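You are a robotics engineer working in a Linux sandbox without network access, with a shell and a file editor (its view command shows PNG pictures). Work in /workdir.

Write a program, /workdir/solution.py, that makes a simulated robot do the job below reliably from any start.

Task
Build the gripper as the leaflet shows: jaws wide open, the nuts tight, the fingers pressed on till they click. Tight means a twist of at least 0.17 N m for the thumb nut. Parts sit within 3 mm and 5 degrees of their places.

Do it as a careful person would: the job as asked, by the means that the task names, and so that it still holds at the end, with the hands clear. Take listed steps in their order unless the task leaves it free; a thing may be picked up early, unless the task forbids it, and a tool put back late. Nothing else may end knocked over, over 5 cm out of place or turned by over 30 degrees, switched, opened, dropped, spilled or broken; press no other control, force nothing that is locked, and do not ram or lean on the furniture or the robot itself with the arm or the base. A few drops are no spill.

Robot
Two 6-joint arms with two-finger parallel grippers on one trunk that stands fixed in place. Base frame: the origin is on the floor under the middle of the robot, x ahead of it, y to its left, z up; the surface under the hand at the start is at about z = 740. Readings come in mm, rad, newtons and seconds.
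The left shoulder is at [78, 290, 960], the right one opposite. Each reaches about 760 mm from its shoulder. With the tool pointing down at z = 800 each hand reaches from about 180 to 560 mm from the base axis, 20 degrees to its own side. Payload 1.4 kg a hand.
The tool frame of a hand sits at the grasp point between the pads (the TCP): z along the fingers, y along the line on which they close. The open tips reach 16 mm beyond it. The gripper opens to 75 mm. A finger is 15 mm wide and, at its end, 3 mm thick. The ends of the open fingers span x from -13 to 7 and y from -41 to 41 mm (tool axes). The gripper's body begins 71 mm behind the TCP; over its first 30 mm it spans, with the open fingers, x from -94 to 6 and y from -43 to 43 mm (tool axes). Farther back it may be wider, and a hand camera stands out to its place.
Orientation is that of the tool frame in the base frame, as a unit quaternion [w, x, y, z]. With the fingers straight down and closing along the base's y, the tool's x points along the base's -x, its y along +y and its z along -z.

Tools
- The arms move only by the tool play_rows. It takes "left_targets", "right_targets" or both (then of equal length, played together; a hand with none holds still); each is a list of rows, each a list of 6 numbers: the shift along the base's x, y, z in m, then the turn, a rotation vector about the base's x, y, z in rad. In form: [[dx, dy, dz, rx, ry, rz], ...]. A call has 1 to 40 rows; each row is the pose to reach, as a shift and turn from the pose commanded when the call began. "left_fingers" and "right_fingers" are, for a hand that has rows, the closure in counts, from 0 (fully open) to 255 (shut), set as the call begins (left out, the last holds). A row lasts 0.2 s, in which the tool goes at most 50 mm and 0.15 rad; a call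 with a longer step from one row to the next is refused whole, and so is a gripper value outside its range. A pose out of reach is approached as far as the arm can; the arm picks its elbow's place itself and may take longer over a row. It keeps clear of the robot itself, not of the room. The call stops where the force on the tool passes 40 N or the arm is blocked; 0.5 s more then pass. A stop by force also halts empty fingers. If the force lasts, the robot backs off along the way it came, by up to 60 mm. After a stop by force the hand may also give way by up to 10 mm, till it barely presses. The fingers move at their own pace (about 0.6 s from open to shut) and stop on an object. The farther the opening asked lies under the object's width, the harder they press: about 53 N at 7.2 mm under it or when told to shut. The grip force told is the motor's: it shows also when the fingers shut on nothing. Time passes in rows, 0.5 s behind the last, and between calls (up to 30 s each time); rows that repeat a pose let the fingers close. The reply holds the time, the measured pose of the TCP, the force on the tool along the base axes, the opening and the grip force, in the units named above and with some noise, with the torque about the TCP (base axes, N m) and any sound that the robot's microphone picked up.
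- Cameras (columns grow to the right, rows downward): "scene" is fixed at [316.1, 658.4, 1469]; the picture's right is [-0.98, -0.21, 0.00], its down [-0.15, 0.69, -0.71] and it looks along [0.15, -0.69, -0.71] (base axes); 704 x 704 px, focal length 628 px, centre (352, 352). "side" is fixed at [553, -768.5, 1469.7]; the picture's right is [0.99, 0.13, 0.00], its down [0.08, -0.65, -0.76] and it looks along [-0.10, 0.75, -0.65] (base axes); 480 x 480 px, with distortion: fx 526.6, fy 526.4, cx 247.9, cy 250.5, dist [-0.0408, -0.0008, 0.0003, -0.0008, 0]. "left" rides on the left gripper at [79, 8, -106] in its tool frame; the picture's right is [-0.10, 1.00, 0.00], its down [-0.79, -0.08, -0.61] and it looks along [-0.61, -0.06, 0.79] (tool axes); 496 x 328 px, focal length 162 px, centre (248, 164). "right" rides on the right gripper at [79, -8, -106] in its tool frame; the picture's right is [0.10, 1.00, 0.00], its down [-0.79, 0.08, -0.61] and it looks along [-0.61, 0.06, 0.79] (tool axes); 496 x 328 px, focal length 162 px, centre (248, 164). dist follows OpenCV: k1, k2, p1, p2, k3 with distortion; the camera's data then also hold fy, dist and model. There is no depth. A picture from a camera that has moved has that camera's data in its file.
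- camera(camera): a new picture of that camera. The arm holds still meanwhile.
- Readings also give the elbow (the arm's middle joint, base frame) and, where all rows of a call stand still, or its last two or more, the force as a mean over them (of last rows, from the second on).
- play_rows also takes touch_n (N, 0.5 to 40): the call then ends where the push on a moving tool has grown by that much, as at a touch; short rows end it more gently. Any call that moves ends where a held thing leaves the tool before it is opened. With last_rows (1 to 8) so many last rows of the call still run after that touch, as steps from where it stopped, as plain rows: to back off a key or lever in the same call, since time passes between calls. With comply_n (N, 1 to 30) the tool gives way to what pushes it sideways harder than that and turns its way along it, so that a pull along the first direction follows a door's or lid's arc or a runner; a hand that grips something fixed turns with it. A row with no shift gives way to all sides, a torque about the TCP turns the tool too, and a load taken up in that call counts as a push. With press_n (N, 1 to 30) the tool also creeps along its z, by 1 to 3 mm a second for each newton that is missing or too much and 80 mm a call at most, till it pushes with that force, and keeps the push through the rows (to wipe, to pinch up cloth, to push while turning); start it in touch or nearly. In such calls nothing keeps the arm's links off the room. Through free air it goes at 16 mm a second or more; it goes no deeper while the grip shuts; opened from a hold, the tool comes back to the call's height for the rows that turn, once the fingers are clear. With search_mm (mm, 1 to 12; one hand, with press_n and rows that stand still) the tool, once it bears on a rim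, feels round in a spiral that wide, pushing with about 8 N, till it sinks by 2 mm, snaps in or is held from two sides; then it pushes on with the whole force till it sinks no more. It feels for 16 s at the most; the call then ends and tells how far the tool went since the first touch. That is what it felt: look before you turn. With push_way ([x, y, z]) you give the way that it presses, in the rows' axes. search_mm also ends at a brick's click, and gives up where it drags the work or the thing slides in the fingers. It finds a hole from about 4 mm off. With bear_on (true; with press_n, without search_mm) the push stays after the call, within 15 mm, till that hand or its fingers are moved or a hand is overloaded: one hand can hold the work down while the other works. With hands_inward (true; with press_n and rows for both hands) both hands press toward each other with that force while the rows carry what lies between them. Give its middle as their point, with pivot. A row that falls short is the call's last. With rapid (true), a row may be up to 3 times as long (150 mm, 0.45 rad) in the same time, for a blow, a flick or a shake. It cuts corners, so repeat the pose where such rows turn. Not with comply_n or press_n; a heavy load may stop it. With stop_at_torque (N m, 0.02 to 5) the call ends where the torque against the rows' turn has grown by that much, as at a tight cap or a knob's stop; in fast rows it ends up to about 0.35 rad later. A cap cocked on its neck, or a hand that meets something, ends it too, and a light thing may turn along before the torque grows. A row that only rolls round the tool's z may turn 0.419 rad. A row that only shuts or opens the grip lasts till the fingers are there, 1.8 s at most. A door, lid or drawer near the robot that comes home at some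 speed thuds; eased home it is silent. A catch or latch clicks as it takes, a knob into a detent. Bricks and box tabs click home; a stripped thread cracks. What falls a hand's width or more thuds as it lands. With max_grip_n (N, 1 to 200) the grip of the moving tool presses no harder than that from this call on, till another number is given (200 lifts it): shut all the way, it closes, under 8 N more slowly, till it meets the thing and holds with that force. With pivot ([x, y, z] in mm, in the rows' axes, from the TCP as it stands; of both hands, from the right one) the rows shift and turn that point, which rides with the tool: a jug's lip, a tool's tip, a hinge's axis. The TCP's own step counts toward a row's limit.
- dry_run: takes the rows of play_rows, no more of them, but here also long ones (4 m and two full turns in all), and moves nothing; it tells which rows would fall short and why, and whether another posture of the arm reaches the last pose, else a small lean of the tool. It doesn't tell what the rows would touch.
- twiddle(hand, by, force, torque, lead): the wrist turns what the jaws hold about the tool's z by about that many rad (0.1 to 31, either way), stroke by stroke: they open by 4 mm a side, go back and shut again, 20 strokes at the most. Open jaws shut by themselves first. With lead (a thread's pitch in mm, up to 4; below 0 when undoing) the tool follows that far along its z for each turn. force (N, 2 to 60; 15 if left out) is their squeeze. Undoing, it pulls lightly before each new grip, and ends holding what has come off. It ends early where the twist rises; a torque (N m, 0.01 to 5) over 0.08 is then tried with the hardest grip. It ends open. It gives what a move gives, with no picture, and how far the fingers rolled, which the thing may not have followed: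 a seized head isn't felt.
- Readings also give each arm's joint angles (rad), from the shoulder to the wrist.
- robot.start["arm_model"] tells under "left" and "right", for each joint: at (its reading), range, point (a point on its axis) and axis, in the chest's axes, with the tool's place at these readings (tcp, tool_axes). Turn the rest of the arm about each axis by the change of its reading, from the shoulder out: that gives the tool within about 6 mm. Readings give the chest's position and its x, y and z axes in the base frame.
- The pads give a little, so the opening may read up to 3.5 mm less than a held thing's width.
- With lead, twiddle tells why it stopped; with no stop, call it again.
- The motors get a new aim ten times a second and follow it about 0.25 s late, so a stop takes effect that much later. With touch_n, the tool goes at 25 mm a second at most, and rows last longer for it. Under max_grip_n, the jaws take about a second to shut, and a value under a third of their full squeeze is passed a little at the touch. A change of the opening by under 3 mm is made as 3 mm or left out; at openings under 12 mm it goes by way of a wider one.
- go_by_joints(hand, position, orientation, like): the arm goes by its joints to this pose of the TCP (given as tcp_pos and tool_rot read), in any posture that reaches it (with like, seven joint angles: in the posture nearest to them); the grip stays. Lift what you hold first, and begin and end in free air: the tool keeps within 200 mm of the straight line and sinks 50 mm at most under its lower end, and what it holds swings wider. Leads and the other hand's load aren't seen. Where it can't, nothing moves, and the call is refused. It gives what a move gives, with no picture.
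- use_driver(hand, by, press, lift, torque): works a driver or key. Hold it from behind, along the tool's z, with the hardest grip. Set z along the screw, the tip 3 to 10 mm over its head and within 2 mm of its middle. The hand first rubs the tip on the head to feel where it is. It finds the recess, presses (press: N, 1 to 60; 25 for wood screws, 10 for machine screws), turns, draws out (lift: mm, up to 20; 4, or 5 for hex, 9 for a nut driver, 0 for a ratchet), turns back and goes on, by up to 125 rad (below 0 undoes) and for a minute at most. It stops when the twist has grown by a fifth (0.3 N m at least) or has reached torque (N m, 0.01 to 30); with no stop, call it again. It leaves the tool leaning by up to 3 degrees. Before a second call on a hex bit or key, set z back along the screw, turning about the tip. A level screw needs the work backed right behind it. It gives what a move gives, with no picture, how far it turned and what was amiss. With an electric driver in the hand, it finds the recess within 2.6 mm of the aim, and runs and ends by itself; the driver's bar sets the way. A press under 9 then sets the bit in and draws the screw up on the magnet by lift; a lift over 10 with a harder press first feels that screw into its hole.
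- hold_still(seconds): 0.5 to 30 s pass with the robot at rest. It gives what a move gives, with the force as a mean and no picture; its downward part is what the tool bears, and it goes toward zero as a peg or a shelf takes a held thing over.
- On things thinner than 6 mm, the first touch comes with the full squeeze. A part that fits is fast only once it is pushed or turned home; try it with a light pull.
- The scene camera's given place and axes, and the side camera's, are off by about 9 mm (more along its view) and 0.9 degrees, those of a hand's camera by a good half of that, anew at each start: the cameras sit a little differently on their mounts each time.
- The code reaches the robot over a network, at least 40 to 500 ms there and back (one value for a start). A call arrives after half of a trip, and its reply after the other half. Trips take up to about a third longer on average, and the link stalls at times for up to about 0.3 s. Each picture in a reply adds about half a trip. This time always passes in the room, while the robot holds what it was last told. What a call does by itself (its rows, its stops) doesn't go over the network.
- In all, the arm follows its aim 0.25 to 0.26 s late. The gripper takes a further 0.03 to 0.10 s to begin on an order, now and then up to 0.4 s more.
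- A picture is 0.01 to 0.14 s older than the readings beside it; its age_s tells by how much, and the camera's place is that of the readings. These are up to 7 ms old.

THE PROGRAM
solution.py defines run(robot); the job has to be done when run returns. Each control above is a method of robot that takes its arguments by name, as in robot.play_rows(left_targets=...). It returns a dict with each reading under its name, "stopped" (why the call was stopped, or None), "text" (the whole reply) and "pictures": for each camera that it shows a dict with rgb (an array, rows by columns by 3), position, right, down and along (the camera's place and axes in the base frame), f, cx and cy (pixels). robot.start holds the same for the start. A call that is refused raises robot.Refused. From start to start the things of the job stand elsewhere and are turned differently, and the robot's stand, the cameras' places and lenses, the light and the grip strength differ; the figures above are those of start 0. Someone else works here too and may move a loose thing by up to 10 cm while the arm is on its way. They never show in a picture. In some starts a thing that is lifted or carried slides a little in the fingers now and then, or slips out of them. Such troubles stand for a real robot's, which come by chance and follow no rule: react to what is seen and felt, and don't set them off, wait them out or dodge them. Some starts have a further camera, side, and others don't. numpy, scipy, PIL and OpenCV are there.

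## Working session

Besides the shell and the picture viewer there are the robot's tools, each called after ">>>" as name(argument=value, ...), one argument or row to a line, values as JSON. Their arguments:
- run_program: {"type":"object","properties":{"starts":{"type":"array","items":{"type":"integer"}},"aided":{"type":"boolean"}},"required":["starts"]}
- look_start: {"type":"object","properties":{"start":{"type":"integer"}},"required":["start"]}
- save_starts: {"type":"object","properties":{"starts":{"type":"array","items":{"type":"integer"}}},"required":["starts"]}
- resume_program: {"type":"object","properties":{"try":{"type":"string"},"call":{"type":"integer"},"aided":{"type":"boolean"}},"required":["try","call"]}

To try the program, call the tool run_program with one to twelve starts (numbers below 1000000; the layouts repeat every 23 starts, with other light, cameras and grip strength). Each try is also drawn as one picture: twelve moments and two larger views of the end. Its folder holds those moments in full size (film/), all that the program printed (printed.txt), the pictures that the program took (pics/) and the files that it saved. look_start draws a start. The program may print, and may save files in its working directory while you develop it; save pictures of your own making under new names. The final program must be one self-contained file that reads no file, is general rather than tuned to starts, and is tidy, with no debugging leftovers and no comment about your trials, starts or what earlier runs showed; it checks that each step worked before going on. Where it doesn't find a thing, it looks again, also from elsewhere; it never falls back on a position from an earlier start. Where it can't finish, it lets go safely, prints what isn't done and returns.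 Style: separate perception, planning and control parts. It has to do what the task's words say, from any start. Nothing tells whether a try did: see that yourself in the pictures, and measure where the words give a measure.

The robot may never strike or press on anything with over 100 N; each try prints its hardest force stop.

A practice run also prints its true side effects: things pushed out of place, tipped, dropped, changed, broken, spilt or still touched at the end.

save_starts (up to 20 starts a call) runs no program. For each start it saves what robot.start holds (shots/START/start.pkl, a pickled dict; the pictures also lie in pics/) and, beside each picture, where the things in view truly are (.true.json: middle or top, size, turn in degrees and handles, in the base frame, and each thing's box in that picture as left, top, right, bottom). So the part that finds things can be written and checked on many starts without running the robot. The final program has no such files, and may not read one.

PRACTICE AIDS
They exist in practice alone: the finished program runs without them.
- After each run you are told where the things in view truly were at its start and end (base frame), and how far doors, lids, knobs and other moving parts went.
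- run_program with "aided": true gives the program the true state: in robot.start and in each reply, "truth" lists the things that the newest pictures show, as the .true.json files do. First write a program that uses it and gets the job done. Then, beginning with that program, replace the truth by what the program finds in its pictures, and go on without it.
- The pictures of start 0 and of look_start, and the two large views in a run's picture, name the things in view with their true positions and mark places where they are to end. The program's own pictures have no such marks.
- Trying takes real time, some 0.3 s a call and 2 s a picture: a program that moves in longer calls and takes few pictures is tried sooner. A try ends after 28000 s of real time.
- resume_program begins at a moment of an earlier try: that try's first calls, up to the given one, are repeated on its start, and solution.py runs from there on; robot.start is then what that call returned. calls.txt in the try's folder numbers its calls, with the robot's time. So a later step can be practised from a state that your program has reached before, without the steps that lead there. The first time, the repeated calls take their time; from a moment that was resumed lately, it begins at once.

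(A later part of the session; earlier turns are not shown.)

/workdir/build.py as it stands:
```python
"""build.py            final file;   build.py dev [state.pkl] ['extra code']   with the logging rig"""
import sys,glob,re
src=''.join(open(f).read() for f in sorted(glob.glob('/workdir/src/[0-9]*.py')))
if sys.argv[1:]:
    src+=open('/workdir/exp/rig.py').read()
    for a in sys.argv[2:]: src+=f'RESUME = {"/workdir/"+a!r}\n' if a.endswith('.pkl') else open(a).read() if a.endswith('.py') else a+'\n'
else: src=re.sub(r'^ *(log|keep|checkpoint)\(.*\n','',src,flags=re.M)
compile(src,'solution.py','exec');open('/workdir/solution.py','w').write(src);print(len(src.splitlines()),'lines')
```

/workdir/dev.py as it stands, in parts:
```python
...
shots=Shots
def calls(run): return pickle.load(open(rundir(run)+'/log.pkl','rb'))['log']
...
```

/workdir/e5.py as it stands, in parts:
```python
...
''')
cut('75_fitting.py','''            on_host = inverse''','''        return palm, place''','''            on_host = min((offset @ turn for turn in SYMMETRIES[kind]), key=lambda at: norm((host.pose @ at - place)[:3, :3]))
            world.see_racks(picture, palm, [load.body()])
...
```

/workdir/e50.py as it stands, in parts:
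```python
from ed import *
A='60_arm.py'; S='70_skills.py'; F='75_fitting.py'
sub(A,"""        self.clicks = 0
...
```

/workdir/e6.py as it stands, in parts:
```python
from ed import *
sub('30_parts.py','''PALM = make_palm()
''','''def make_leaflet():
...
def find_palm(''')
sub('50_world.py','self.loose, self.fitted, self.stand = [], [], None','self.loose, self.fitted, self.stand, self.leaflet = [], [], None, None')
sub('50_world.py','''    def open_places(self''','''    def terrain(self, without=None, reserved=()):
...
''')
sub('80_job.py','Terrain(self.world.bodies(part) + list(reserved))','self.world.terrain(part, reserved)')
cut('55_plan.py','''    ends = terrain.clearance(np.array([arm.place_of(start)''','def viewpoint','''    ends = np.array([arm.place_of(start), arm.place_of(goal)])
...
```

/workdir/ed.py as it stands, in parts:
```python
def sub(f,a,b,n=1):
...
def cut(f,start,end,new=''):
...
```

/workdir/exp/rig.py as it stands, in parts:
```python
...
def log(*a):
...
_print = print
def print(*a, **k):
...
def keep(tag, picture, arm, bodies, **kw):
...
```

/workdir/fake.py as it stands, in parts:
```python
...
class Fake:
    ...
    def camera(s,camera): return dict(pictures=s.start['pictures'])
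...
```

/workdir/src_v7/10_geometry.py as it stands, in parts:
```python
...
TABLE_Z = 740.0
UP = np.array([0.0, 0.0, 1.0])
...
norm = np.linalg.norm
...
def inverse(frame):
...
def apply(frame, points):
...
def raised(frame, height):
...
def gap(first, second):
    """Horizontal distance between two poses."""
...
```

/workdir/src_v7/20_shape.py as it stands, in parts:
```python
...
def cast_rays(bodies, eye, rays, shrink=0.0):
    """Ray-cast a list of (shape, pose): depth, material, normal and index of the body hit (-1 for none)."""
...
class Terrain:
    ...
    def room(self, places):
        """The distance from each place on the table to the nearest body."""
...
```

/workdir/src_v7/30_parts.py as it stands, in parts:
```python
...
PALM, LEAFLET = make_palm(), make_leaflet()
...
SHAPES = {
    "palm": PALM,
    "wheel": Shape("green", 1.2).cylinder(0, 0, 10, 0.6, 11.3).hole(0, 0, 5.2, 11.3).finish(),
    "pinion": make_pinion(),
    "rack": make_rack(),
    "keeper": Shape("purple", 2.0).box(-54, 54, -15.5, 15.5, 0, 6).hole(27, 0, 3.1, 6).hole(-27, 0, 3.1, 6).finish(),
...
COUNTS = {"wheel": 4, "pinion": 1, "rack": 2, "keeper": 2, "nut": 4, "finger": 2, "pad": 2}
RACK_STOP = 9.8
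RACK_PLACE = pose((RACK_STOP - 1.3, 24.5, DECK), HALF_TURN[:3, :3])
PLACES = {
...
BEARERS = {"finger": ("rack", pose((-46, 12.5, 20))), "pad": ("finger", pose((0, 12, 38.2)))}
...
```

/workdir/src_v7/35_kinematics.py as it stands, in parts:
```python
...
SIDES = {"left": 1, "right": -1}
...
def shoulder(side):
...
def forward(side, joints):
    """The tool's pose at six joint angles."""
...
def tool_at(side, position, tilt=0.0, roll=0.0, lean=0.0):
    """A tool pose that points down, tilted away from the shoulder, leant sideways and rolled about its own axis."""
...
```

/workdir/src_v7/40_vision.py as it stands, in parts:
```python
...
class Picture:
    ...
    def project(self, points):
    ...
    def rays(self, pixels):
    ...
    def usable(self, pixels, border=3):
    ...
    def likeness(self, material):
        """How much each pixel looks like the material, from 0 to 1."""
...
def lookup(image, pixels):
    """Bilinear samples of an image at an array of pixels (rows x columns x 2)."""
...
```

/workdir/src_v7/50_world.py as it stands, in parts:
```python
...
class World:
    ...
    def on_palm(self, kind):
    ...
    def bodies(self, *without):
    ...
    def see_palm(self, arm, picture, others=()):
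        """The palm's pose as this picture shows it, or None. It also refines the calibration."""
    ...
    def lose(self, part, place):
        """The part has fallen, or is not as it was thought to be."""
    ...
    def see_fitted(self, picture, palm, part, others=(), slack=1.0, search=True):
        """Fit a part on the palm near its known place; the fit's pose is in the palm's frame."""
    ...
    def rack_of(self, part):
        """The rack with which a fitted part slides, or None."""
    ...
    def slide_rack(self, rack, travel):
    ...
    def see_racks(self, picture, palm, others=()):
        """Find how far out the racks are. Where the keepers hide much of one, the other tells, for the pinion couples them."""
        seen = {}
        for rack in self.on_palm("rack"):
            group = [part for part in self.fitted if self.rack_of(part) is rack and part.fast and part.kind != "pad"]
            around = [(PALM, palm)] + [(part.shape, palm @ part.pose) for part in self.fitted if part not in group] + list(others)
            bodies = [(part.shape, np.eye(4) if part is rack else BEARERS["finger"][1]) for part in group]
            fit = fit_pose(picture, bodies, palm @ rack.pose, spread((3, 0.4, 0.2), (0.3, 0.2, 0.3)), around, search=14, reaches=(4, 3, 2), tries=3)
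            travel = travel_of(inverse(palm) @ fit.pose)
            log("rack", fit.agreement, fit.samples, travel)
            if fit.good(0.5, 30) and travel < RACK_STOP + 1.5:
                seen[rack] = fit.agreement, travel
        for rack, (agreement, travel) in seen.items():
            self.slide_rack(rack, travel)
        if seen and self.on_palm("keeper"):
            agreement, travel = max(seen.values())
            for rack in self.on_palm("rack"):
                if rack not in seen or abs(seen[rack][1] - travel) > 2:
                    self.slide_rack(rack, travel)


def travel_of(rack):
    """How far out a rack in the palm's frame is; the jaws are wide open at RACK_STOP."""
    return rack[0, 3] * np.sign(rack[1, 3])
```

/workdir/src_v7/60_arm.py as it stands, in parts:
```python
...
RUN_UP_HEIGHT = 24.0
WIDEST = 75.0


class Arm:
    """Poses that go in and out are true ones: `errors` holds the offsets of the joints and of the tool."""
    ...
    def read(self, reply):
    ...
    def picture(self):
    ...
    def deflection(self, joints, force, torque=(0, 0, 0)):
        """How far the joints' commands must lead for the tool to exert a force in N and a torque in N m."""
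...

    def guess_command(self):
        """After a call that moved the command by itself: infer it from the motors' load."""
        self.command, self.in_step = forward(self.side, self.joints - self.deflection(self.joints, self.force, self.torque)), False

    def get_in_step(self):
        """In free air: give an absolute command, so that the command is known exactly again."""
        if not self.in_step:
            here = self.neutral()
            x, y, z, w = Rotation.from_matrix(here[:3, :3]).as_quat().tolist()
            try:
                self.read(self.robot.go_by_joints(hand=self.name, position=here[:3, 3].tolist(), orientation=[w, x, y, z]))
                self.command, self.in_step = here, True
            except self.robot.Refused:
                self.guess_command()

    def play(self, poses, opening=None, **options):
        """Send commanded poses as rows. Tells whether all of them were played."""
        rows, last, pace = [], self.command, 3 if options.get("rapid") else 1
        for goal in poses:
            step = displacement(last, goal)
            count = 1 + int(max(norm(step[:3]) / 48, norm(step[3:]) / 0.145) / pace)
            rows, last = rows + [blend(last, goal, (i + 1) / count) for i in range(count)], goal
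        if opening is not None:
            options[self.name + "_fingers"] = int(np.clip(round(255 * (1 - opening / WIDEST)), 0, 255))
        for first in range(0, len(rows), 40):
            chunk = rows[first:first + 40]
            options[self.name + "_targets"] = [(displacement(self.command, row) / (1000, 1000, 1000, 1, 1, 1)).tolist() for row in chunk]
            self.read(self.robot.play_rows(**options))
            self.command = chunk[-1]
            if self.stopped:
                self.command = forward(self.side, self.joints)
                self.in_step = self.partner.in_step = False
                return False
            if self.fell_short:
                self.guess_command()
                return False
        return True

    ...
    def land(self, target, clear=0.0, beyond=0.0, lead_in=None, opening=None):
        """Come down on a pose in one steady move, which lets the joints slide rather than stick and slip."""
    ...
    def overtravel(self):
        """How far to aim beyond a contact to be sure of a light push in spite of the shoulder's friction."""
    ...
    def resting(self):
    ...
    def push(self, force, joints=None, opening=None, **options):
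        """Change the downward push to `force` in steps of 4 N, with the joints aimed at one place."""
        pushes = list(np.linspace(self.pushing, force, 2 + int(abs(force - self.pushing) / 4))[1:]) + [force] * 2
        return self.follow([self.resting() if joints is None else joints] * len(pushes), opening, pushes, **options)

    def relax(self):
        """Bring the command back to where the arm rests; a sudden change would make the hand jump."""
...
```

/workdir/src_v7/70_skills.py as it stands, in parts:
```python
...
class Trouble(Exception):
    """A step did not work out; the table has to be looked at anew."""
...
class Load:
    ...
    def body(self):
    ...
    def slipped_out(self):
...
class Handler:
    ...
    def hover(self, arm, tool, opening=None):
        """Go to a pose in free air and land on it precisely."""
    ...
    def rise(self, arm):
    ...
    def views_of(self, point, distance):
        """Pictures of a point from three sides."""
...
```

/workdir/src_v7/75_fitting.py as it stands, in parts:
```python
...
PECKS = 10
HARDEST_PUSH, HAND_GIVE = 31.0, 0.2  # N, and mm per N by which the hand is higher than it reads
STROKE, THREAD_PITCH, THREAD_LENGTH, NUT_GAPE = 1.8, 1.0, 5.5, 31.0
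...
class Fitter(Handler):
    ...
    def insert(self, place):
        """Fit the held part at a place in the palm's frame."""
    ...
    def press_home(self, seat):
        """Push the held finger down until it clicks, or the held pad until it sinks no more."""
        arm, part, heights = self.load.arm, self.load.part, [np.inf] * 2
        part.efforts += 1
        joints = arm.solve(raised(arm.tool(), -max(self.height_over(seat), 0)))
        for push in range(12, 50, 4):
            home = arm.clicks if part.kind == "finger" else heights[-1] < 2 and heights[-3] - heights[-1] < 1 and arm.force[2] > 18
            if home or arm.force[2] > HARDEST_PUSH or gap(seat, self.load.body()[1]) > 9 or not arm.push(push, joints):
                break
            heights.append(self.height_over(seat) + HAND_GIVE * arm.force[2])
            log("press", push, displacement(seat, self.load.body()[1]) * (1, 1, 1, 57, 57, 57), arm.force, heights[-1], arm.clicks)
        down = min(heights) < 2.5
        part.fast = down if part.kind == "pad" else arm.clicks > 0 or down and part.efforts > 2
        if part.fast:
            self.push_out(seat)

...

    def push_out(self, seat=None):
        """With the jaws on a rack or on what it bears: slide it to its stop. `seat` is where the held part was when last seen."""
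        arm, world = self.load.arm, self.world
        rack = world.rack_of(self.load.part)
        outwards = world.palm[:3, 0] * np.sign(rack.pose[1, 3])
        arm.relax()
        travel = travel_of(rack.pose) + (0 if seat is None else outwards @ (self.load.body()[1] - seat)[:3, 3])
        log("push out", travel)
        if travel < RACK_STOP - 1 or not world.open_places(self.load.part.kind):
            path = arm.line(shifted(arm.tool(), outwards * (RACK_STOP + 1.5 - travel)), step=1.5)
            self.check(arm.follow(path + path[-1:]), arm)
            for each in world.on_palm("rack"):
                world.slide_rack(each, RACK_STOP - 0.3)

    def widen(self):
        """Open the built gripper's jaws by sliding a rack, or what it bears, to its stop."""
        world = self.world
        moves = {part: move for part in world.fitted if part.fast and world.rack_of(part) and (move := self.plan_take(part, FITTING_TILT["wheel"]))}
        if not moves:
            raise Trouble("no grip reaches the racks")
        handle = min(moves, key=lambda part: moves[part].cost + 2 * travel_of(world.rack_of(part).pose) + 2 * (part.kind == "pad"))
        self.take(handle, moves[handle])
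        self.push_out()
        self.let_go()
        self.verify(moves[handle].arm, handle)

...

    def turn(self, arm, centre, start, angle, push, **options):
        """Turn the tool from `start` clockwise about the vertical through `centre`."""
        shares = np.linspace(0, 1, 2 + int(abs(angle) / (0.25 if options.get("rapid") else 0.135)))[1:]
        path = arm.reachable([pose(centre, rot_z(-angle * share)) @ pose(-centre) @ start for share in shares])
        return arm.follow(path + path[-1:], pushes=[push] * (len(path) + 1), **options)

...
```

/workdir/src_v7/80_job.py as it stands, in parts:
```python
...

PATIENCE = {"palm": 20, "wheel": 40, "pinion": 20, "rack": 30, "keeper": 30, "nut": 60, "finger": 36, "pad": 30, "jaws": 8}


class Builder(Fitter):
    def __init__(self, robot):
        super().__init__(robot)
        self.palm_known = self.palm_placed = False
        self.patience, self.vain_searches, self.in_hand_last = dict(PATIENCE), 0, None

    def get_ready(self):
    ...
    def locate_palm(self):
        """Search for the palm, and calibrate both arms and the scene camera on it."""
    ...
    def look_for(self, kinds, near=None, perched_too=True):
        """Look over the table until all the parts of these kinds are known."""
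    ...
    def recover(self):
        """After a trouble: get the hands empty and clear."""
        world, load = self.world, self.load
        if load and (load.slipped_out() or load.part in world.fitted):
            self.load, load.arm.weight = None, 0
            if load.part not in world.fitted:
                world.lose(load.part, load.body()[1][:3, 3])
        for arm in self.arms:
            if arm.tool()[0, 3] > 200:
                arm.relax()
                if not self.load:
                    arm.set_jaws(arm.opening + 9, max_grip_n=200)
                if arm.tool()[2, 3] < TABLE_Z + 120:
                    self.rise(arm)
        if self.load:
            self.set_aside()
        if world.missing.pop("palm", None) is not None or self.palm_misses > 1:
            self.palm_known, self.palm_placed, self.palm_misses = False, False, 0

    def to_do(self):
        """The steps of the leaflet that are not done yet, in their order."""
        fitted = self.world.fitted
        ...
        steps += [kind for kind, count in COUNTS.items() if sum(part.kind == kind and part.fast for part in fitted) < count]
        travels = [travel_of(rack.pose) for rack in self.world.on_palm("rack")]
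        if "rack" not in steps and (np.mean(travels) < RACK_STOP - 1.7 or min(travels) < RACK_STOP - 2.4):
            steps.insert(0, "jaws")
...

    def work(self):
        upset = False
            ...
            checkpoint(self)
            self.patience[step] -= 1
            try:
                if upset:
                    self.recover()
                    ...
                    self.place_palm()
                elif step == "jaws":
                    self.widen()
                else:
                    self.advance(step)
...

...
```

```bash
cd /workdir && grep -n "rack 0\|rack 1\|push out\|jaws\|== \|fitted pad\|TROUBLE" runs/025_start102/full.txt | tail -90 | sed -E 's/np\.float(64|32)//g; s/ +/ /g' | cut -c1-110
```

```text
391: 852 rack 0.76 253 8.36
392: 852 rack 0.91 268 8.1
398: 862 rack 0.88 188 8.26
399: 862 rack 0.64 168 8.04
417: 959 rack 0.88 190 8.35
418: 959 rack 0.62 151 8.03
435:1045 rack 0.68 137 9.04
436:1045 rack 0.67 185 7.55
440:1045 == nut right 0.0 tilt [0, 0] 24 [ 424.2 -295.3 740. ] [285.1 -27.7 770.7]
460:1082 rack 0.61 160 8.73
461:1082 rack 0.95 174 8.12
467:1091 rack 0.77 168 8.86
468:1091 rack 0.68 208 7.79
486:1190 rack 0.73 173 8.69
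487:1190 rack 0.68 202 7.9
504:1271 rack 0.69 151 9.13
505:1271 rack 0.66 174 7.58
509:1271 == nut right 0.08 tilt [0, 0] 24 [434.2 -26.2 740. ] [377.4 27.9 770.7]
534:1310 rack 0.66 202 8.74
535:1310 rack 0.74 230 8.03
541:1322 rack 0.77 238 8.8
542:1322 rack 0.8 283 7.86
560:1424 rack 0.74 243 8.84
561:1424 rack 0.79 278 7.79
578:1511 rack 0.76 229 8.62
579:1511 rack 0.81 200 8.12
583:1511 == finger left 8.21 tilt [40, 50] 16 [520.7 296.2 750. ] [395. 170. 740.]
595:1542 == finger left 0.06 tilt [0, 0] 20 [395.5 169.8 740. ] [344.2 -54.2 772. ]
605:1559 rack 0.59 138 8.89
606:1559 rack 0.84 186 7.83
607:1559 fitted rack 0.6 136 0.69 0.95 [-0.01 0.09 0. -0.02 -0.03 -0.03]
614:1573 push out 9.04
616:1579 rack 0.86 325 8.72
617:1579 rack 0.84 191 7.82
621:1579 == finger left 24.31 tilt [40, 40] 42 [606.5 -13. 750. ] [475.3 35. 750. ]
632:1606 == finger right 8.4 tilt [45, 45] 16 [474.6 34.8 750. ] [ 395. -175. 740.]
643:1643 == finger right 0.1 tilt [0, 0] 20 [ 397. -173.5 740. ] [318.9 53.6 772. ]
653:1660 rack 0.67 255 7.83
654:1660 rack 0.8 167 8.12
655:1660 fitted rack 0.8 167 0.5 0.95 [-0.01 0.29 0.11 0.05 -0.08 -0.02]
663:1676 push out 7.37
665:1683 rack 0.67 252 8.12
666:1683 rack 0.91 315 9.4
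670:1683 == pad left 0.05 tilt [0, 0] 20 [484.6 438.4 740. ] [331.3 55.7 810.3]
681:1708 rack 0.74 274 8.11
682:1708 rack 0.92 355 9.85
688:1712 rack 0.77 269 8.04
689:1712 rack 0.9 315 9.88
698:1726 push out 10.41
700:1733 rack 0.75 271 7.1
701:1733 rack 0.87 291 7.37
703:1733 fitted pad 0.96 121 1.0 0.97 [-1. -0.1 -1.1 0.9 -0.7 -0.3]
704:1733 -- checkpoint 654 ['jaws'] cpu 88
710:1751 push out 7.1
712:1758 rack 0.83 285 9.16
713:1758 rack 0.86 265 7.0
716:1758 -- checkpoint 666 ['jaws'] cpu 89
722:1770 push out 7.0
724:1777 rack 0.85 275 9.66
725:1777 rack 0.86 258 7.26
728:1777 -- checkpoint 677 ['jaws'] cpu 90
734:1788 push out 7.26
736:1796 rack 0.83 269 9.77
737:1796 rack 0.88 259 7.41
740:1796 -- checkpoint 688 ['jaws'] cpu 91
746:1807 push out 7.41
748:1815 rack 0.86 270 9.82
749:1815 rack 0.86 262 7.58
752:1815 -- checkpoint 699 ['jaws'] cpu 93
758:1826 push out 7.58
760:1834 rack 0.84 267 9.77
761:1834 rack 0.87 262 7.66
764:1834 -- checkpoint 710 ['jaws'] cpu 94
770:1845 push out 7.66
772:1853 rack 0.84 276 9.68
773:1853 rack 0.89 262 7.74
777:1853 == pad right 0.16 tilt [5, 5] 20 [ 454. -560.4 740. ] [332.3 -55.4 810.2]
785:1860 == pad left 0.43 tilt [10, 10] 24 [575.6 367.2 740. ] [332.3 -55.4 810.2]
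795:1883 rack 0.84 343 9.18
796:1883 rack 0.75 189 8.0
802:1887 rack 0.85 309 9.32
803:1887 rack 0.79 183 7.97
811:1900 push out 9.62
813:1908 rack 0.85 314 7.93
814:1908 rack 0.81 200 7.89
816:1908 fitted pad 0.96 126 1.0 0.98 [ 0.1 0.7 -1.5 -0.6 -0.7 0.1]
817:1908 -- checkpoint 746 ['jaws'] cpu 100
823:1922 push out 7.89
825:1929 rack 0.7 219 7.85
826:1929 rack 0.95 280 9.78
```

```bash
cd /workdir && cat exp/rig.py | head -70; cat > t70.py <<'E'
from dev import *
import collections
def look2(picture, shape, frame, others, material):
    corners = apply(frame, shape.corners)
    eye, pixels = picture.camera[:3, 3], picture.project(corners)
    grid = np.stack(np.meshgrid(*np.linspace(pixels.min(0), pixels.max(0), 24).T), -1).reshape(-1, 2)
    grid = grid[cast_rays([(shape, frame)], eye, picture.rays(grid), 1.0)[3] == 0]
    seen = picture.usable(grid) & (cast_rays([(shape, frame)] + list(others) + picture.hand, eye, picture.rays(grid))[3] == 0)
    if not seen.any(): return 0.0, 0.0
    return seen.mean(), lookup(picture.likeness(material), grid[seen][None]).mean()
R=collections.defaultdict(list)
for run in sorted(glob.glob('/workdir/runs/02[35]_*')):
    S=shots(run)
    for i,d in enumerate(S.S):
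        if d['tag']!='verify': continue
        s=S[i];p=s['pic'];palm=[f for k,f in d['bodies'] if k=='palm'][0]
        on=[(k,f) for k,f in d['bodies'] if k in SHAPES and k!='palm' and (abs((inverse(palm)@f)[:2,3])<(88,62)).all()]
        B=[(PALM,palm)]+[(SHAPES[k],f) for k,f in on]
        for j,(k,f) in enumerate(on):
            oth=B[:j+1]+B[j+2:]
            if k in('nut','finger','pad') and any(kk=='finger' for kk,_ in on):
                sh,lk=look2(p,SHAPES[k],f,oth,SHAPES[k].material)
                if sh>.3:
                    R[k].append((lk,run[-12:],i))
                    if k=='pad': R['pad teal'].append((look2(p,SHAPES[k],f,oth,'teal')[1],run[-12:],i))
            if k=='finger' and not any(kk=='pad' and gap(ff,f@BEARERS['pad'][1])<15 for kk,ff in on):
                g=f@BEARERS['pad'][1];sh,lk=look2(p,SHAPES['pad'],g,B,'teal')
                if sh>.3: R['no pad teal'].append((lk,run[-12:],i));R['no pad dark'].append((look2(p,SHAPES['pad'],g,B,'dark')[1],run[-12:],i))
for k,v in R.items():
    v.sort();print(k,len(v),np.percentile([x[0] for x in v],[0,1,5,50,95,99,100]),[(round(float(a),2),b,c) for a,b,c in v[:2]+v[-2:]])
E
python3 t70.py
```

```text
# ---------------------------------------------------------------- development only
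import pickle, time, traceback, sys, io
np.set_printoptions(precision=1, suppress=True, linewidth=200)
LOG, SHOTS, NOW, SPY = [], [], [0.0], [None]
OUT, LIMIT, COUNT = [], [2400, 7], [0]
def log(*a):
    if not a: return
    print("%4.0f" % NOW[0], *[round(float(x), 2) if isinstance(x, (float, np.floating)) else (np.array2string(x, precision=2) if isinstance(x, np.ndarray) and np.abs(x).max(initial=0) < 1 else x) for x in a], flush=True, file=OUT[0])
_print = print
def print(*a, **k):
    if "file" not in k: log("PRINT", *a); COUNT[0] += 1
    _print(*a, **k)
class Spy:
    def __init__(s, robot):
        s.r, s.start, s.Refused, s.truth, s.n = robot, robot.start, robot.Refused, robot.start.get("truth"), 0
    def __getattr__(s, name):
        def call(**kw):
            t0 = time.time(); o = getattr(s.r, name)(**kw)
            s.n += 1
            NOW[0] = o.get("time_s", NOW[0])
            if o.get("truth"): s.truth = o["truth"]
            LOG.append(dict(name=name, kw=kw, o={k: v for k, v in o.items() if k != "pictures"}, n=s.n, t0=t0, t1=time.time()))
            if o.get("stopped"): log("STOP", s.n, name, o["stopped"][:110])
            extra = [k for k in o if k not in KEYS and not k.startswith(("left", "right", "stop"))]
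            if extra: log("call", s.n, name, str({k: o[k] for k in extra})[:250])
            return o
        return call
KEYS = {"arm_model", "stopped", "text", "time_s", "chest position", "chest axes", "truth", "pictures", "taken"}
NAMED = dict(SHAPES, stand=STAND)
def keep(tag, picture, arm, bodies, **kw):
    if picture is None: return
    names = {id(v): k for k, v in NAMED.items()}
    SHOTS.append(dict(tag=tag, png=cv2.imencode(".png", picture.rgb.astype(np.uint8))[1], camera=picture.camera, f=picture.f, cx=picture.centre[0] + .5, cy=picture.centre[1] + .5, time=NOW[0], n=SPY[0].n,
                      hand=arm and (arm.side, arm.opening, arm.tool()), bodies=[(names[id(s)], f.copy()) for s, f in bodies], truth=SPY[0].truth, **kw))
    log("pic", len(SHOTS) - 1, tag)
def dump():
    pickle.dump(dict(log=LOG, shots=SHOTS), open("log.pkl", "wb"))
class Saver(pickle.Pickler):
    def persistent_id(s, o):
        if o is SPY[0]: return ("robot", "")
        if isinstance(o, Shape): return ("shape", [k for k, v in NAMED.items() if v is o][0])
        if isinstance(o, type) and globals().get(o.__name__) is o and o.__module__ == Shape.__module__: return ("class", o.__name__)
class Loader(pickle.Unpickler):
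    def persistent_load(s, p): return SPY[0] if p[0] == "robot" else NAMED[p[1]] if p[0] == "shape" else globals()[p[1]]
def checkpoint(builder):
    import os; os.makedirs("states", exist_ok=True)
    with open("states/%d.pkl" % SPY[0].n, "wb") as f: Saver(f).dump(builder)
    if NOW[0] > LIMIT[0] or COUNT[0] > LIMIT[1]: raise RuntimeError("dev limit")
    log("-- checkpoint", SPY[0].n, builder.to_do()[:1], "cpu", round(time.process_time()))
RESUME = None
final_run = run
def run(robot):
    SPY[0] = spy = Spy(robot); OUT[:] = [open('full.txt', 'w')]
    try:
        if RESUME:
            spy.n = int(RESUME.split("/")[-1][:-4]); builder = Loader(open(RESUME, "rb")).load(); builder.work()
        else: final_run(spy)
    except Exception:
        log(traceback.format_exc()); _print('END', traceback.format_exc().strip().splitlines()[-1][:80])
    dump()
nut 442 [0.101 0.529 0.825 0.921 0.986 0.997 0.998] [(0.1, '023_start111', 104), (0.19, '/023_start94', 115), (1.0, '025_start103', 115), (1.0, '025_start112', 105)]
finger 179 [0.677 0.716 0.857 0.966 0.995 0.999 1.   ] [(0.68, '/023_start98', 117), (0.71, '/023_start98', 123), (1.0, '025_start102', 116), (1.0, '023_start104', 144)]
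no pad teal 112 [0.525 0.574 0.597 0.68  0.847 0.908 0.942] [(0.52, '025_start115', 133), (0.57, '025_start110', 122), (0.91, '023_start113', 100), (0.94, '/023_start98', 117)]
no pad dark 112 [0.    0.    0.    0.003 0.068 0.279 0.316] [(0.0, '/023_start92', 122), (0.0, '/023_start93', 117), (0.28, '/023_start94', 115), (0.32, '023_start111', 104)]
pad 85 [0.573 0.719 0.799 0.909 0.981 0.993 0.994] [(0.57, '025_start106', 122), (0.75, '025_start112', 122), (0.99, '/023_start96', 136), (0.99, '025_start109', 123)]
pad teal 85 [0.    0.    0.    0.021 0.076 0.107 0.126] [(0.0, '/023_start98', 123), (0.0, '/023_start98', 124), (0.1, '025_start112', 122), (0.13, '025_start108', 137)]
```

```bash
cd /workdir && cat > t71.py <<'E'
from dev import *
rows=[]
for run in sorted(glob.glob('/workdir/runs/02[35]_*')):
    L=calls(run);cmd={'left':None,'right':None}
    for c in L:
        o=c['o']
        if 'left_tcp_pos' not in o: continue
        for h in cmd:
            meas=np.array(o[h+'_tcp_pos'])
            if o['stopped']: cmd[h]=meas
            elif c['name']=='go_by_joints' and c['kw']['hand']==h: cmd[h]=np.array(c['kw']['position'])
            elif h+'_targets' in c['kw'] and cmd[h] is not None: cmd[h]=cmd[h]+1000*np.array(c['kw'][h+'_targets'][-1][:3])
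            if h+'_targets' in c['kw'] and cmd[h] is not None and norm(cmd[h]-meas)>45 and h+'_mean force' in o:
                a=Arm.__new__(Arm);a.name,a.side,a.clicks,a.popped=h,SIDES[h],0,False;a.read(o);a.guess_command()
                rows.append((round(norm(a.command[:3,3]-cmd[h])),round(norm(cmd[h]-meas)),run[-12:],c['n']))
rows.sort();print(len(rows),np.percentile([r[0] for r in rows],[50,90,99]));print(rows[-8:])
E
python3 t71.py
```

```text
243 [ 7.   13.   20.58]
[(17, 96, '025_start109', 675), (18, 57, '025_start109', 670), (18, 66, '/025_start95', 749), (19, 83, '/023_start97', 748), (20, 74, '023_start113', 695), (21, 51, '/025_start95', 609), (63, 59, '025_start107', 790), (81, 80, '025_start107', 786)]
```

```bash
cd /workdir && cat > e_v8.py <<'E'
from ed import *
sub('60_arm.py','''    def guess_command(self):
        """After a call that moved the command by itself: infer it from the motors' load."""
        self.command, self.in_step = forward(self.side, self.joints - self.deflection(self.joints, self.force, self.torque)), False
''','''    def felt_command(self):
        """The command as the motors' load tells it, to within a centimetre or two."""
        return forward(self.side, self.joints - self.deflection(self.joints, self.force, self.torque))

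    def lose_step(self, command):
        """The robot has changed the command by itself, to about this one."""
        self.command = command
        self.in_step = self.partner.in_step = False
''')
sub('60_arm.py','''            except self.robot.Refused:
                self.guess_command()''','''            except self.robot.Refused:
                self.command = self.felt_command()''')
sub('60_arm.py','''                self.command = forward(self.side, self.joints)
                self.in_step = self.partner.in_step = False
                return False
            if self.fell_short:
                self.guess_command()
                return False''','''                self.lose_step(forward(self.side, self.joints))
                return False
            if self.fell_short or self.pushing > HARD_PUSH and gap(self.command, self.felt_command()) > 40:
                self.lose_step(self.felt_command())
                return False''')
sub('60_arm.py','''        pushes = list(np.linspace(self.pushing, force,''','''        if self.pushing > HARD_PUSH and not self.play([self.command] * 2):
            self.pushing = 0
            return False
        pushes = list(np.linspace(self.pushing, force,''')
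sub('60_arm.py','''WIDEST = 75.0
''','''WIDEST = 75.0
HARD_PUSH = 21.0  # N; beyond it the robot may drop its command unasked, which a call that stands still shows
''')
sub('75_fitting.py','HARDEST_PUSH, HAND_GIVE = 31.0, 0.2','HARDEST_PUSH, HAND_GIVE = 27.5, 0.2')
sub('75_fitting.py','heights[-1] < 2 and heights[-3]','heights[-1] < 2.5 and heights[-3]')
sub('75_fitting.py','down = min(heights) < 2.5','down = min(heights) < min(1.5 + part.efforts, 4.5)')
sub('75_fitting.py','''        arm.relax()
        travel = travel_of(rack.pose)''','''        arm.relax()
        if self.has_come_off():
            raise Trouble(f"the {self.load.part.kind} has come off its place")
        travel = travel_of(rack.pose)''')
sub('75_fitting.py','''            for each in world.on_palm("rack"):
                world.slide_rack(each, RACK_STOP - 0.3)
''','''            for each in world.on_palm("rack"):
                world.slide_rack(each, max(travel_of(each.pose), RACK_STOP - (0.3 if each is rack else RACK_PLAY)))
''')
sub('75_fitting.py','''    def push_out(self, seat=None):''','''    def has_come_off(self):
        """Whether the held part counts as fitted, though the hand has left its place."""
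        part = self.load.part
        return part in self.world.fitted and gap(self.load.body()[1], self.world.palm @ part.pose) > 18

    def push_out(self, seat=None):''')
sub('75_fitting.py','''        """Open the built gripper's jaws by sliding a rack, or what it bears, to its stop."""
        world = self.world
''','''        """Open the built gripper's jaws by sliding the rack that lags, or what it bears, to its stop."""
        world = self.world
        lagging = min(world.on_palm("rack"), key=lambda rack: travel_of(rack.pose))
''')
sub('75_fitting.py','moves[part].cost + 2 * travel_of(world.rack_of(part).pose) + 2 * (part.kind == "pad"))','moves[part].cost + 20 * (world.rack_of(part) is not lagging) + 2 * (part.kind == "pad"))')
sub('75_fitting.py','''    def turn(self, arm, centre, start, angle, push, **options):''','''    def look_over(self):
        """Look at the gripper from three sides. An outer part that none of them shows at its place has to be fitted anew."""
        world = self.world
        likenesses = {part: [] for part in world.fitted if part.kind in ("nut", *BEARERS)}
        for picture in self.views_of(world.palm[:3, 3] + 45 * UP, 190):
            palm = self.see_palm(picture.arm, picture)
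            world.see_racks(picture, palm)
            keep("last", picture, picture.arm, world.bodies(), seen=palm)
            for part, seen in likenesses.items():
                fit = world.see_fitted(picture, palm, part, slack=3)
                seen += [fit.likeness] if fit.share > 0.3 else []
        log("last look", [(part.kind, np.round(seen, 2).tolist()) for part, seen in likenesses.items()])
        for part, seen in likenesses.items():
            if seen and max(seen) < 0.3:
                world.lose(part, (world.palm @ part.pose)[:3, 3])
                raise Trouble(f"the {part.kind} is not at its place")

    def turn(self, arm, centre, start, angle, push, **options):''')
sub('30_parts.py','RACK_STOP = 9.8\n','RACK_STOP, RACK_PLAY = 9.8, 2.4  # how far out a rack can slide, and how far one can lag behind the other\n')
cut('50_world.py','''        for rack, (agreement, travel) in seen.items():
            self.slide_rack(rack, travel)''','''

def travel_of''','''        if seen:
            surest = max(seen.values())[1]
            for rack in self.on_palm("rack"):
                credible = rack in seen and (abs(seen[rack][1] - surest) < RACK_PLAY + 1.2 or not self.on_palm("keeper"))
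                self.slide_rack(rack, seen[rack][1] if credible else np.clip(travel_of(rack.pose), surest - RACK_PLAY, surest + RACK_PLAY))
''')
sub('80_job.py','"pad": 30, "jaws": 8}','"pad": 30,\n            "racks\' place": 6, "jaws": 8, "last look": 10}')
sub('80_job.py','self.palm_known = self.palm_placed = False','self.palm_known = self.palm_placed = self.looked_over = False')
sub('80_job.py','''        if load and (load.slipped_out() or load.part in world.fitted):''','''        if load and not load.slipped_out() and self.has_come_off():
            world.fitted.remove(load.part)
        if load and (load.slipped_out() or load.part in world.fitted):''')
cut('80_job.py','''        travels = [travel_of(rack.pose)''','''    def work(self):''','''        lag = RACK_STOP - min((travel_of(rack.pose) for rack in self.world.on_palm("rack")), default=0)
        if steps and "rack" not in steps and lag > RACK_PLAY + 0.2 and self.patience["racks' place"]:
            steps.insert(0, "racks' place")
        return steps + ["jaws"] * bool(lag > 1.6) + ["last look"] * (not self.looked_over)

''')
sub('80_job.py','''            self.patience[step] -= 1
''','''            self.patience[step] -= 1
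            self.looked_over = False
''')
sub('80_job.py','''                elif step == "jaws":
                    self.widen()
''','''                elif step in ("racks' place", "jaws"):
                    self.widen()
                elif step == "last look":
                    self.look_over()
                    self.looked_over = True
''')
E
cat ed.py; python3 e_v8.py && sed -n '/def see_racks/,$p' src/50_world.py | tail -16; grep -n "guess_command" src/*.py exp/*.py
```

```text
def sub(f,a,b,n=1):
    s=open('/workdir/src/'+f).read(); assert s.count(a)>=1,(f,a)
    assert n!=1 or s.count(a)==1,(f,a,s.count(a))
    open('/workdir/src/'+f,'w').write(s.replace(a,b))
def cut(f,start,end,new=''):
    s=open('/workdir/src/'+f).read(); i=s.index(start); j=s.index(end,i) if end else len(s); open('/workdir/src/'+f,'w').write(s[:i]+new+s[j:]); return s[i:j]
            travel = travel_of(inverse(palm) @ fit.pose)
            log("rack", fit.agreement, fit.samples, travel)
            if fit.good(0.5, 30) and travel < RACK_STOP + 1.5:
                seen[rack] = fit.agreement, travel
        if seen:
            surest = max(seen.values())[1]
            for rack in self.on_palm("rack"):
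                credible = rack in seen and (abs(seen[rack][1] - surest) < RACK_PLAY + 1.2 or not self.on_palm("keeper"))
                self.slide_rack(rack, seen[rack][1] if credible else np.clip(travel_of(rack.pose), surest - RACK_PLAY, surest + RACK_PLAY))


def travel_of(rack):
    """How far out a rack in the palm's frame is; the jaws are wide open at RACK_STOP."""
    return rack[0, 3] * np.sign(rack[1, 3])


exp/e5.py:74:            o = H.robot.twiddle(hand=arm.name, by=by, lead=1.0, torque=0.22); arm.read(o); arm.guess_command()
```

```bash
cd /workdir && for r in 95 110 107 112; do echo "--- $r"; grep -n -B6 -A1 "PRINT Trouble" runs/025_start$r/full.txt | grep -v "TROUBLE\|^--$\| palm \| pic " | sed -E 's/np\.float(64|32)//g; s/ +/ /g' | cut -c1-170 | head -24; done
```

```text
--- 95
188- 369 fitted wheel 0.93 88 0.69 0.98 [ 0.03 -0.36 0.08 0.42 0.04 0. ]
189- 369 -- checkpoint 153 ['pinion'] cpu 35
190- 369 == pinion right 6.89 tilt [45, 45] 34 [677.3 -48.3 740. ] [395. 170. 740.]
191- 383 hover [ -7.4 -1.5 -28.3 -1. 2.7 0.1]
193: 383 PRINT Trouble with the pinion: the hand did not get where it was sent
194- 383 -- checkpoint 155 ['pinion'] cpu 37
201- 394 part pinion 0.95 149 0.92 [ 5.1 4.8 0.8 0.2 -0.3 0. ]
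202- 394 REPLAN
203- 394 -- checkpoint 160 ['pinion'] cpu 41
204- 394 == pinion right 15.46 tilt [45, 45] 34 [682.4 -43.5 740. ] [395. 170. 740.]
205- 404 hover [ 7.2 2.4 26.8 1.1 -2.5 -0.1]
207: 404 PRINT Trouble with the pinion: the hand did not get where it was sent
208- 404 -- checkpoint 161 ['pinion'] cpu 46
--- 110
130- 247 part wheel 1.0 80 0.98 [10. -6.7 -0.7 -0. -0. -0. ]
131- 251 landed [-0.4 0.2 -2.3] [ 2.5 0. -0.9] [ 1.3 -0.1 5.4]
132- 255 landed [-2.3 0.2 -0.2] [ 2.4 0.2 -0.9] [1.5 0.3 7.7]
133- 259 STOP 109 play_rows stopped in row 14 (right hand): the force on the tool passed its limit at 40 N (the readings are from after th
135: 259 PRINT Trouble with the wheel: stopped in row 14 (right hand): the force on the tool passed its limit at 40 N (the readings are from after the stop); the commande
136- 259 -- checkpoint 109 ['wheel'] cpu 28
175- 333 closed 18.8 20
176- 341 hover [-0.3 0.1 3. 0.2 0.4 -0. ]
178- 341 load 0.84 50 0.62 [ 2.7 0.2 0. 0. -0.8 -0. ]
181: 343 PRINT Trouble with the wheel: a pose was out of reach
182- 343 -- checkpoint 149 ['wheel'] cpu 33
--- 107
182- 330 part rack 0.98 204 0.8 [-0.1 -2.6 -0.3 -0.1 -0. 0.1]
183- 334 landed [ 0.2 -0.7 -2.2] [ 0.7 -0.2 2.2] [0.3 0.5 1.2]
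184- 337 landed [-1. 1.3 0.8] [-1.3 1. -0.8] [0.5 0.6 1.1]
185- 338 closed 9.2 9.6
186- 341 STOP 151 play_rows stopped in row 5 (right hand): the held thing left the tool; the commanded pose is now the measured one
188: 341 PRINT Trouble with the rack: the rack slipped out
189- 341 -- checkpoint 151 ['rack'] cpu 33
335- 583 part nut 1.0 90 0.86 [-2. -0.1 -1.4 0. 0. 0. ]
336- 586 landed [-0.5 0.27 -0.72] [ 0.91 0.12 -0. ] [ 0.9 -0.2 7.3]
337- 588 closed 22.4 24
338- 589 STOP 263 play_rows stopped in row 3 (right hand): the held thing left the tool; the commanded pose is now the measured one
340: 589 PRINT Trouble with the nut: the nut slipped out
341- 589 -- checkpoint 263 ['nut'] cpu 50
665-1534 -- checkpoint 595 ['finger'] cpu 94
666-1534 == finger left 22.73 tilt [35, 55] 16 [378.4 290.1 750. ] [440. 215. 740.]
667-1549 hover [-1. 1.3 -2.5 -0.1 0.7 0.2]
669-1549 part finger 0.89 203 0.84 [-4.1 -2.3 -1.5 0. -0.2 0.1]
671:1551 PRINT Trouble with the finger: a pose was out of reach
672-1551 -- checkpoint 598 ['finger'] cpu 97
863-1916 part pad 1.0 99 0.0 [-3.3 -1.5 -1.7 0.2 -0.1 -0.2]
864-1919 landed [-1. -0.32 -0.17] [ 1.1 0.4 -0.1] [-0.9 -0.5 7.9]
865-1921 closed 22.1 24
866-1922 STOP 761 play_rows stopped in row 3 (right hand): the held thing left the tool; the commanded pose is now the measured one
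868:1922 PRINT Trouble with the pad: the pad slipped out
--- 112
808-1890 push out 7.11
810-1896 rack 0.8 257 8.41
811-1896 rack 0.64 244 10.24
813-1896 fitted finger 0.95 71 0.13 0.98 [-0.14 0.55 0.65 -0.99 0.31 -0.04]
814:1901 PRINT Trouble while letting go: Trouble('a pose was out of reach')
815-1910 PRINT The gripper is built.
```

```bash
cd /workdir && cat > exp/x_reset.py <<'E'

def _exp(robot):
    b = Builder(robot); b.get_ready()
    b.locate_palm(); b.look_for(COUNTS, perched_too=False)
    terrain = b.terrain()
    grid = np.array(list(itertools.product(range(270, 520, 10), range(-300, 301, 10))))
    grid = grid[terrain.room(grid) > 45]
    for arm, reach in ((b.arms[1], 435), (b.arms[0], 400)):
        d = norm(grid - shoulder(arm.side)[:2], axis=1)
        spot = grid[(np.abs(d - reach) + 0.05 * np.abs(grid[:, 1])).argmin()]
        for roll in (0.0, 1.4):
            tool = tool_at(arm.side, np.r_[spot, TABLE_Z + 15.6], 0, roll)
            b.hover(arm, raised(tool, 40), 0)
            arm.land(tool, beyond=arm.overtravel())
            joints, row = arm.resting(), []
            for push in range(12, 42, 4):
                ok = arm.push(push, joints)
                row.append("%d:%.0f/%.0f/%.0f" % (push, arm.force[2], gap(arm.command, arm.tool()), gap(arm.command, arm.felt_command())))
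                if not ok or arm.force[2] > 34.5: break
            z = arm.tool()[2, 3]
            arm.relax()
            _print(arm.name, roll, " ".join(row[3:]), ok, (arm.stopped or "")[25:60], arm.in_step, "dz %.0f" % (arm.tool()[2, 3] - z))
            b.rise(arm)
final_run = _exp
E
python3 build.py dev exp/x_reset.py
```

```text
2658 lines
```

>>> run_program(
  starts=[107,109,108,95],
)

```text
start 107: the program ran to its end; ended at 203 s after 106 calls; force stops 0; side effects: none; picture: runs/026_start107/film.png
truly, at the start (base frame, mm): gripper palm middle [518.0, -98.0, 760.0], turned -92.0 degrees; pinion middle [411.0, 27.0, 746.0], turned -39.0 degrees; toothed rack middle [511.0, 206.0, 757.0], turned -97.0 degrees; finger pad middle [578.0, 81.0, 753.0], turned 104.0 degrees; keeper strip middle [544.0, -368.0, 752.0], turned -71.0 degrees; toothed rack middle [285.0, -58.0, 757.0], turned 89.0 degrees; finger pad middle [634.0, 6.0, 753.0], turned 55.0 degrees; keeper strip middle [602.0, -348.0, 752.0], turned -71.0 degrees; guide wheel middle [643.0, -480.0, 746.0], turned 2.0 degrees; guide wheel middle [473.0, -252.0, 746.0], turned -86.0 degrees; guide wheel middle [386.0, -445.0, 746.0], turned -43.0 degrees; guide wheel middle [497.0, -491.0, 746.0], turned -110.0 degrees; gripper finger middle [654.0, -185.0, 750.0], turned 165.0 degrees; gripper finger middle [346.0, 280.0, 750.0], turned 125.0 degrees; thumb nut middle [361.0, -339.0, 747.0], turned -33.0 degrees; thumb nut middle [420.0, -506.0, 747.0], turned -172.0 degrees
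truly, at the end (base frame, mm): gripper palm middle [518.0, -98.0, 760.0], turned -92.0 degrees; pinion middle [411.0, 27.0, 746.0], turned -39.0 degrees; toothed rack middle [511.0, 206.0, 757.0], turned -97.0 degrees; finger pad middle [578.0, 81.0, 753.0], turned 104.0 degrees; keeper strip middle [544.0, -368.0, 752.0], turned -71.0 degrees; toothed rack middle [285.0, -58.0, 757.0], turned 89.0 degrees; finger pad middle [634.0, 6.0, 753.0], turned 55.0 degrees; keeper strip middle [602.0, -348.0, 752.0], turned -71.0 degrees; guide wheel middle [643.0, -480.0, 746.0], turned 2.0 degrees; guide wheel middle [473.0, -252.0, 746.0], turned -86.0 degrees; guide wheel middle [386.0, -445.0, 746.0], turned -43.0 degrees; guide wheel middle [497.0, -491.0, 746.0], turned -110.0 degrees; gripper finger middle [654.0, -185.0, 750.0], turned 165.0 degrees; gripper finger middle [346.0, 280.0, 750.0], turned 125.0 degrees; thumb nut middle [361.0, -339.0, 747.0], turned -33.0 degrees; thumb nut middle [420.0, -506.0, 747.0], turned -172.0 degrees
right 0.0 24:24/32/12 28:24/28/10 32:31/39/8 36:31/36/12 40:31/37/9 True  True dz 8
right 1.4 24:19/39/8 28:28/58/11 32:27/60/1 36:34/7/49 False  False dz 0
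left 0.0 24:16/15/2 28:21/25/5 32:24/25/2 36:28/33/5 40:31/32/5 True  True dz 7
left 1.4 24:17/28/3 28:20/42/1 32:23/50/6 36:28/54/3 40:30/58/8 True  True dz 9

start 109: the program ran to its end; ended at 204 s after 108 calls; force stops 0; side effects: none; picture: runs/026_start109/film.png
truly, at the start (base frame, mm): gripper palm middle [482.0, 132.0, 760.0], turned -97.0 degrees; pinion middle [363.0, 232.0, 746.0], turned 59.0 degrees; toothed rack middle [344.0, 329.0, 757.0], turned 91.0 degrees; finger pad middle [437.0, 367.0, 753.0], turned 127.0 degrees; keeper strip middle [519.0, -116.0, 752.0], turned -87.0 degrees; toothed rack middle [608.0, 385.0, 757.0], turned -155.0 degrees; finger pad middle [421.0, 308.0, 753.0], turned 177.0 degrees; keeper strip middle [581.0, -112.0, 752.0], turned -87.0 degrees; guide wheel middle [659.0, 184.0, 746.0], turned -35.0 degrees; guide wheel middle [315.0, 84.0, 746.0], turned -138.0 degrees; guide wheel middle [525.0, -291.0, 746.0], turned 58.0 degrees; guide wheel middle [591.0, 2.0, 746.0], turned -13.0 degrees; gripper finger middle [610.0, 83.0, 750.0], turned 80.0 degrees; gripper finger middle [548.0, 281.0, 750.0], turned -135.0 degrees; thumb nut middle [462.0, 316.0, 747.0], turned 108.0 degrees; thumb nut middle [425.0, -69.0, 747.0], turned 8.0 degrees
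truly, at the end (base frame, mm): gripper palm middle [482.0, 132.0, 760.0], turned -97.0 degrees; pinion middle [363.0, 232.0, 746.0], turned 59.0 degrees; toothed rack middle [344.0, 329.0, 757.0], turned 91.0 degrees; finger pad middle [437.0, 367.0, 753.0], turned 127.0 degrees; keeper strip middle [519.0, -116.0, 752.0], turned -87.0 degrees; toothed rack middle [608.0, 385.0, 757.0], turned -155.0 degrees; finger pad middle [421.0, 308.0, 753.0], turned 177.0 degrees; keeper strip middle [581.0, -112.0, 752.0], turned -87.0 degrees; guide wheel middle [659.0, 184.0, 746.0], turned -35.0 degrees; guide wheel middle [315.0, 84.0, 746.0], turned -138.0 degrees; guide wheel middle [525.0, -291.0, 746.0], turned 58.0 degrees; guide wheel middle [591.0, 2.0, 746.0], turned -13.0 degrees; gripper finger middle [610.0, 83.0, 750.0], turned 80.0 degrees; gripper finger middle [548.0, 281.0, 750.0], turned -135.0 degrees; thumb nut middle [462.0, 316.0, 747.0], turned 108.0 degrees; thumb nut middle [425.0, -69.0, 747.0], turned 8.0 degrees
right 0.0 24:17/16/14 28:19/22/6 32:24/29/3 36:27/34/3 40:30/39/5 True  True dz 10
right 1.4 24:24/45/2 28:23/48/9 32:24/52/1 36:28/59/7 40:30/69/5 True  True dz 12
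left 0.0 24:17/9/9 28:21/15/13 32:24/21/6 36:27/27/3 40:30/31/9 True  True dz 9
left 1.4 24:17/25/2 28:20/37/5 32:23/44/4 36:27/53/4 40:30/61/4 True  True dz 11

start 108: the program ran to its end; ended at 215 s after 107 calls; force stops 0; side effects: none; picture: runs/026_start108/film.png
truly, at the start (base frame, mm): gripper palm middle [515.0, 211.0, 760.0], turned 98.0 degrees; pinion middle [612.0, -245.0, 746.0], turned -108.0 degrees; toothed rack middle [453.0, -7.0, 757.0], turned -119.0 degrees; finger pad middle [559.0, 359.0, 753.0], turned 58.0 degrees; keeper strip middle [569.0, -128.0, 752.0], turned -100.0 degrees; toothed rack middle [367.0, 159.0, 757.0], turned -136.0 degrees; finger pad middle [472.0, 382.0, 753.0], turned 172.0 degrees; keeper strip middle [630.0, -139.0, 752.0], turned -100.0 degrees; guide wheel middle [620.0, 64.0, 746.0], turned 17.0 degrees; guide wheel middle [669.0, 112.0, 746.0], turned -73.0 degrees; guide wheel middle [296.0, -50.0, 746.0], turned -109.0 degrees; guide wheel middle [379.0, -193.0, 746.0], turned -131.0 degrees; gripper finger middle [546.0, 478.0, 750.0], turned 125.0 degrees; gripper finger middle [356.0, 279.0, 750.0], turned 86.0 degrees; thumb nut middle [270.0, -167.0, 747.0], turned 58.0 degrees; thumb nut middle [505.0, -95.0, 747.0], turned 28.0 degrees
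truly, at the end (base frame, mm): gripper palm middle [515.0, 211.0, 760.0], turned 98.0 degrees; pinion middle [612.0, -245.0, 746.0], turned -108.0 degrees; toothed rack middle [453.0, -7.0, 757.0], turned -119.0 degrees; finger pad middle [559.0, 359.0, 753.0], turned 58.0 degrees; keeper strip middle [569.0, -128.0, 752.0], turned -100.0 degrees; toothed rack middle [367.0, 159.0, 757.0], turned -136.0 degrees; finger pad middle [472.0, 382.0, 753.0], turned 172.0 degrees; keeper strip middle [630.0, -139.0, 752.0], turned -100.0 degrees; guide wheel middle [620.0, 64.0, 746.0], turned 17.0 degrees; guide wheel middle [669.0, 112.0, 746.0], turned -73.0 degrees; guide wheel middle [296.0, -50.0, 746.0], turned -109.0 degrees; guide wheel middle [379.0, -193.0, 746.0], turned -131.0 degrees; gripper finger middle [546.0, 478.0, 750.0], turned 125.0 degrees; gripper finger middle [356.0, 279.0, 750.0], turned 86.0 degrees; thumb nut middle [270.0, -167.0, 747.0], turned 58.0 degrees; thumb nut middle [505.0, -95.0, 747.0], turned 28.0 degrees
right 0.0 24:18/23/12 28:21/27/6 32:24/30/6 36:29/36/4 40:31/37/4 True  True dz 8
right 1.4 24:18/40/4 28:21/51/8 32:24/59/5 36:28/66/10 40:31/71/11 True  True dz 9
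left 0.0 24:23/23/5 28:24/20/15 32:30/32/1 36:30/30/15 40:33/37/5 True  True dz 10
left 1.4 24:16/33/5 28:20/37/3 32:24/48/3 36:28/52/2 40:30/59/10 True  True dz 10

start 95: the program ran to its end; ended at 227 s after 108 calls; force stops 0; side effects: none; picture: runs/026_start95/film.png
truly, at the start (base frame, mm): gripper palm middle [346.0, 68.0, 760.0], turned 115.0 degrees; pinion middle [686.0, -38.0, 746.0], turned 114.0 degrees; toothed rack middle [620.0, 256.0, 757.0], turned 32.0 degrees; finger pad middle [468.0, 259.0, 753.0], turned 78.0 degrees; keeper strip middle [506.0, -174.0, 752.0], turned -102.0 degrees; toothed rack middle [386.0, 435.0, 757.0], turned -172.0 degrees; finger pad middle [579.0, 27.0, 753.0], turned -158.0 degrees; keeper strip middle [566.0, -187.0, 752.0], turned -102.0 degrees; guide wheel middle [364.0, -98.0, 746.0], turned -42.0 degrees; guide wheel middle [483.0, -6.0, 746.0], turned 60.0 degrees; guide wheel middle [672.0, -197.0, 746.0], turned -150.0 degrees; guide wheel middle [537.0, -56.0, 746.0], turned -101.0 degrees; gripper finger middle [539.0, 130.0, 750.0], turned 27.0 degrees; gripper finger middle [681.0, 36.0, 750.0], turned -164.0 degrees; thumb nut middle [628.0, -380.0, 747.0], turned 79.0 degrees; thumb nut middle [255.0, -152.0, 747.0], turned 79.0 degrees
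truly, at the end (base frame, mm): gripper palm middle [346.0, 68.0, 760.0], turned 115.0 degrees; pinion middle [686.0, -38.0, 746.0], turned 114.0 degrees; toothed rack middle [620.0, 256.0, 757.0], turned 32.0 degrees; finger pad middle [468.0, 259.0, 753.0], turned 78.0 degrees; keeper strip middle [506.0, -174.0, 752.0], turned -102.0 degrees; toothed rack middle [386.0, 435.0, 757.0], turned -172.0 degrees; finger pad middle [579.0, 27.0, 753.0], turned -158.0 degrees; keeper strip middle [566.0, -187.0, 752.0], turned -102.0 degrees; guide wheel middle [364.0, -98.0, 746.0], turned -42.0 degrees; guide wheel middle [483.0, -6.0, 746.0], turned 60.0 degrees; guide wheel middle [672.0, -197.0, 746.0], turned -150.0 degrees; guide wheel middle [537.0, -56.0, 746.0], turned -101.0 degrees; gripper finger middle [539.0, 130.0, 750.0], turned 27.0 degrees; gripper finger middle [681.0, 36.0, 750.0], turned -164.0 degrees; thumb nut middle [628.0, -380.0, 747.0], turned 79.0 degrees; thumb nut middle [255.0, -152.0, 747.0], turned 79.0 degrees
right 0.0 24:20/19/9 28:23/23/14 32:24/26/5 36:30/40/8 40:31/37/7 True  True dz 9
right 1.4 24:17/30/4 28:20/42/2 32:24/51/5 36:28/58/5 40:29/69/3 True  True dz 11
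left 0.0 24:18/17/7 28:21/17/10 32:25/21/11 36:27/27/1 40:31/29/2 True  True dz 8
left 1.4 24:25/42/4 28:23/41/11 32:30/56/8 36:29/58/11 40:30/62/9 True  True dz 9
```

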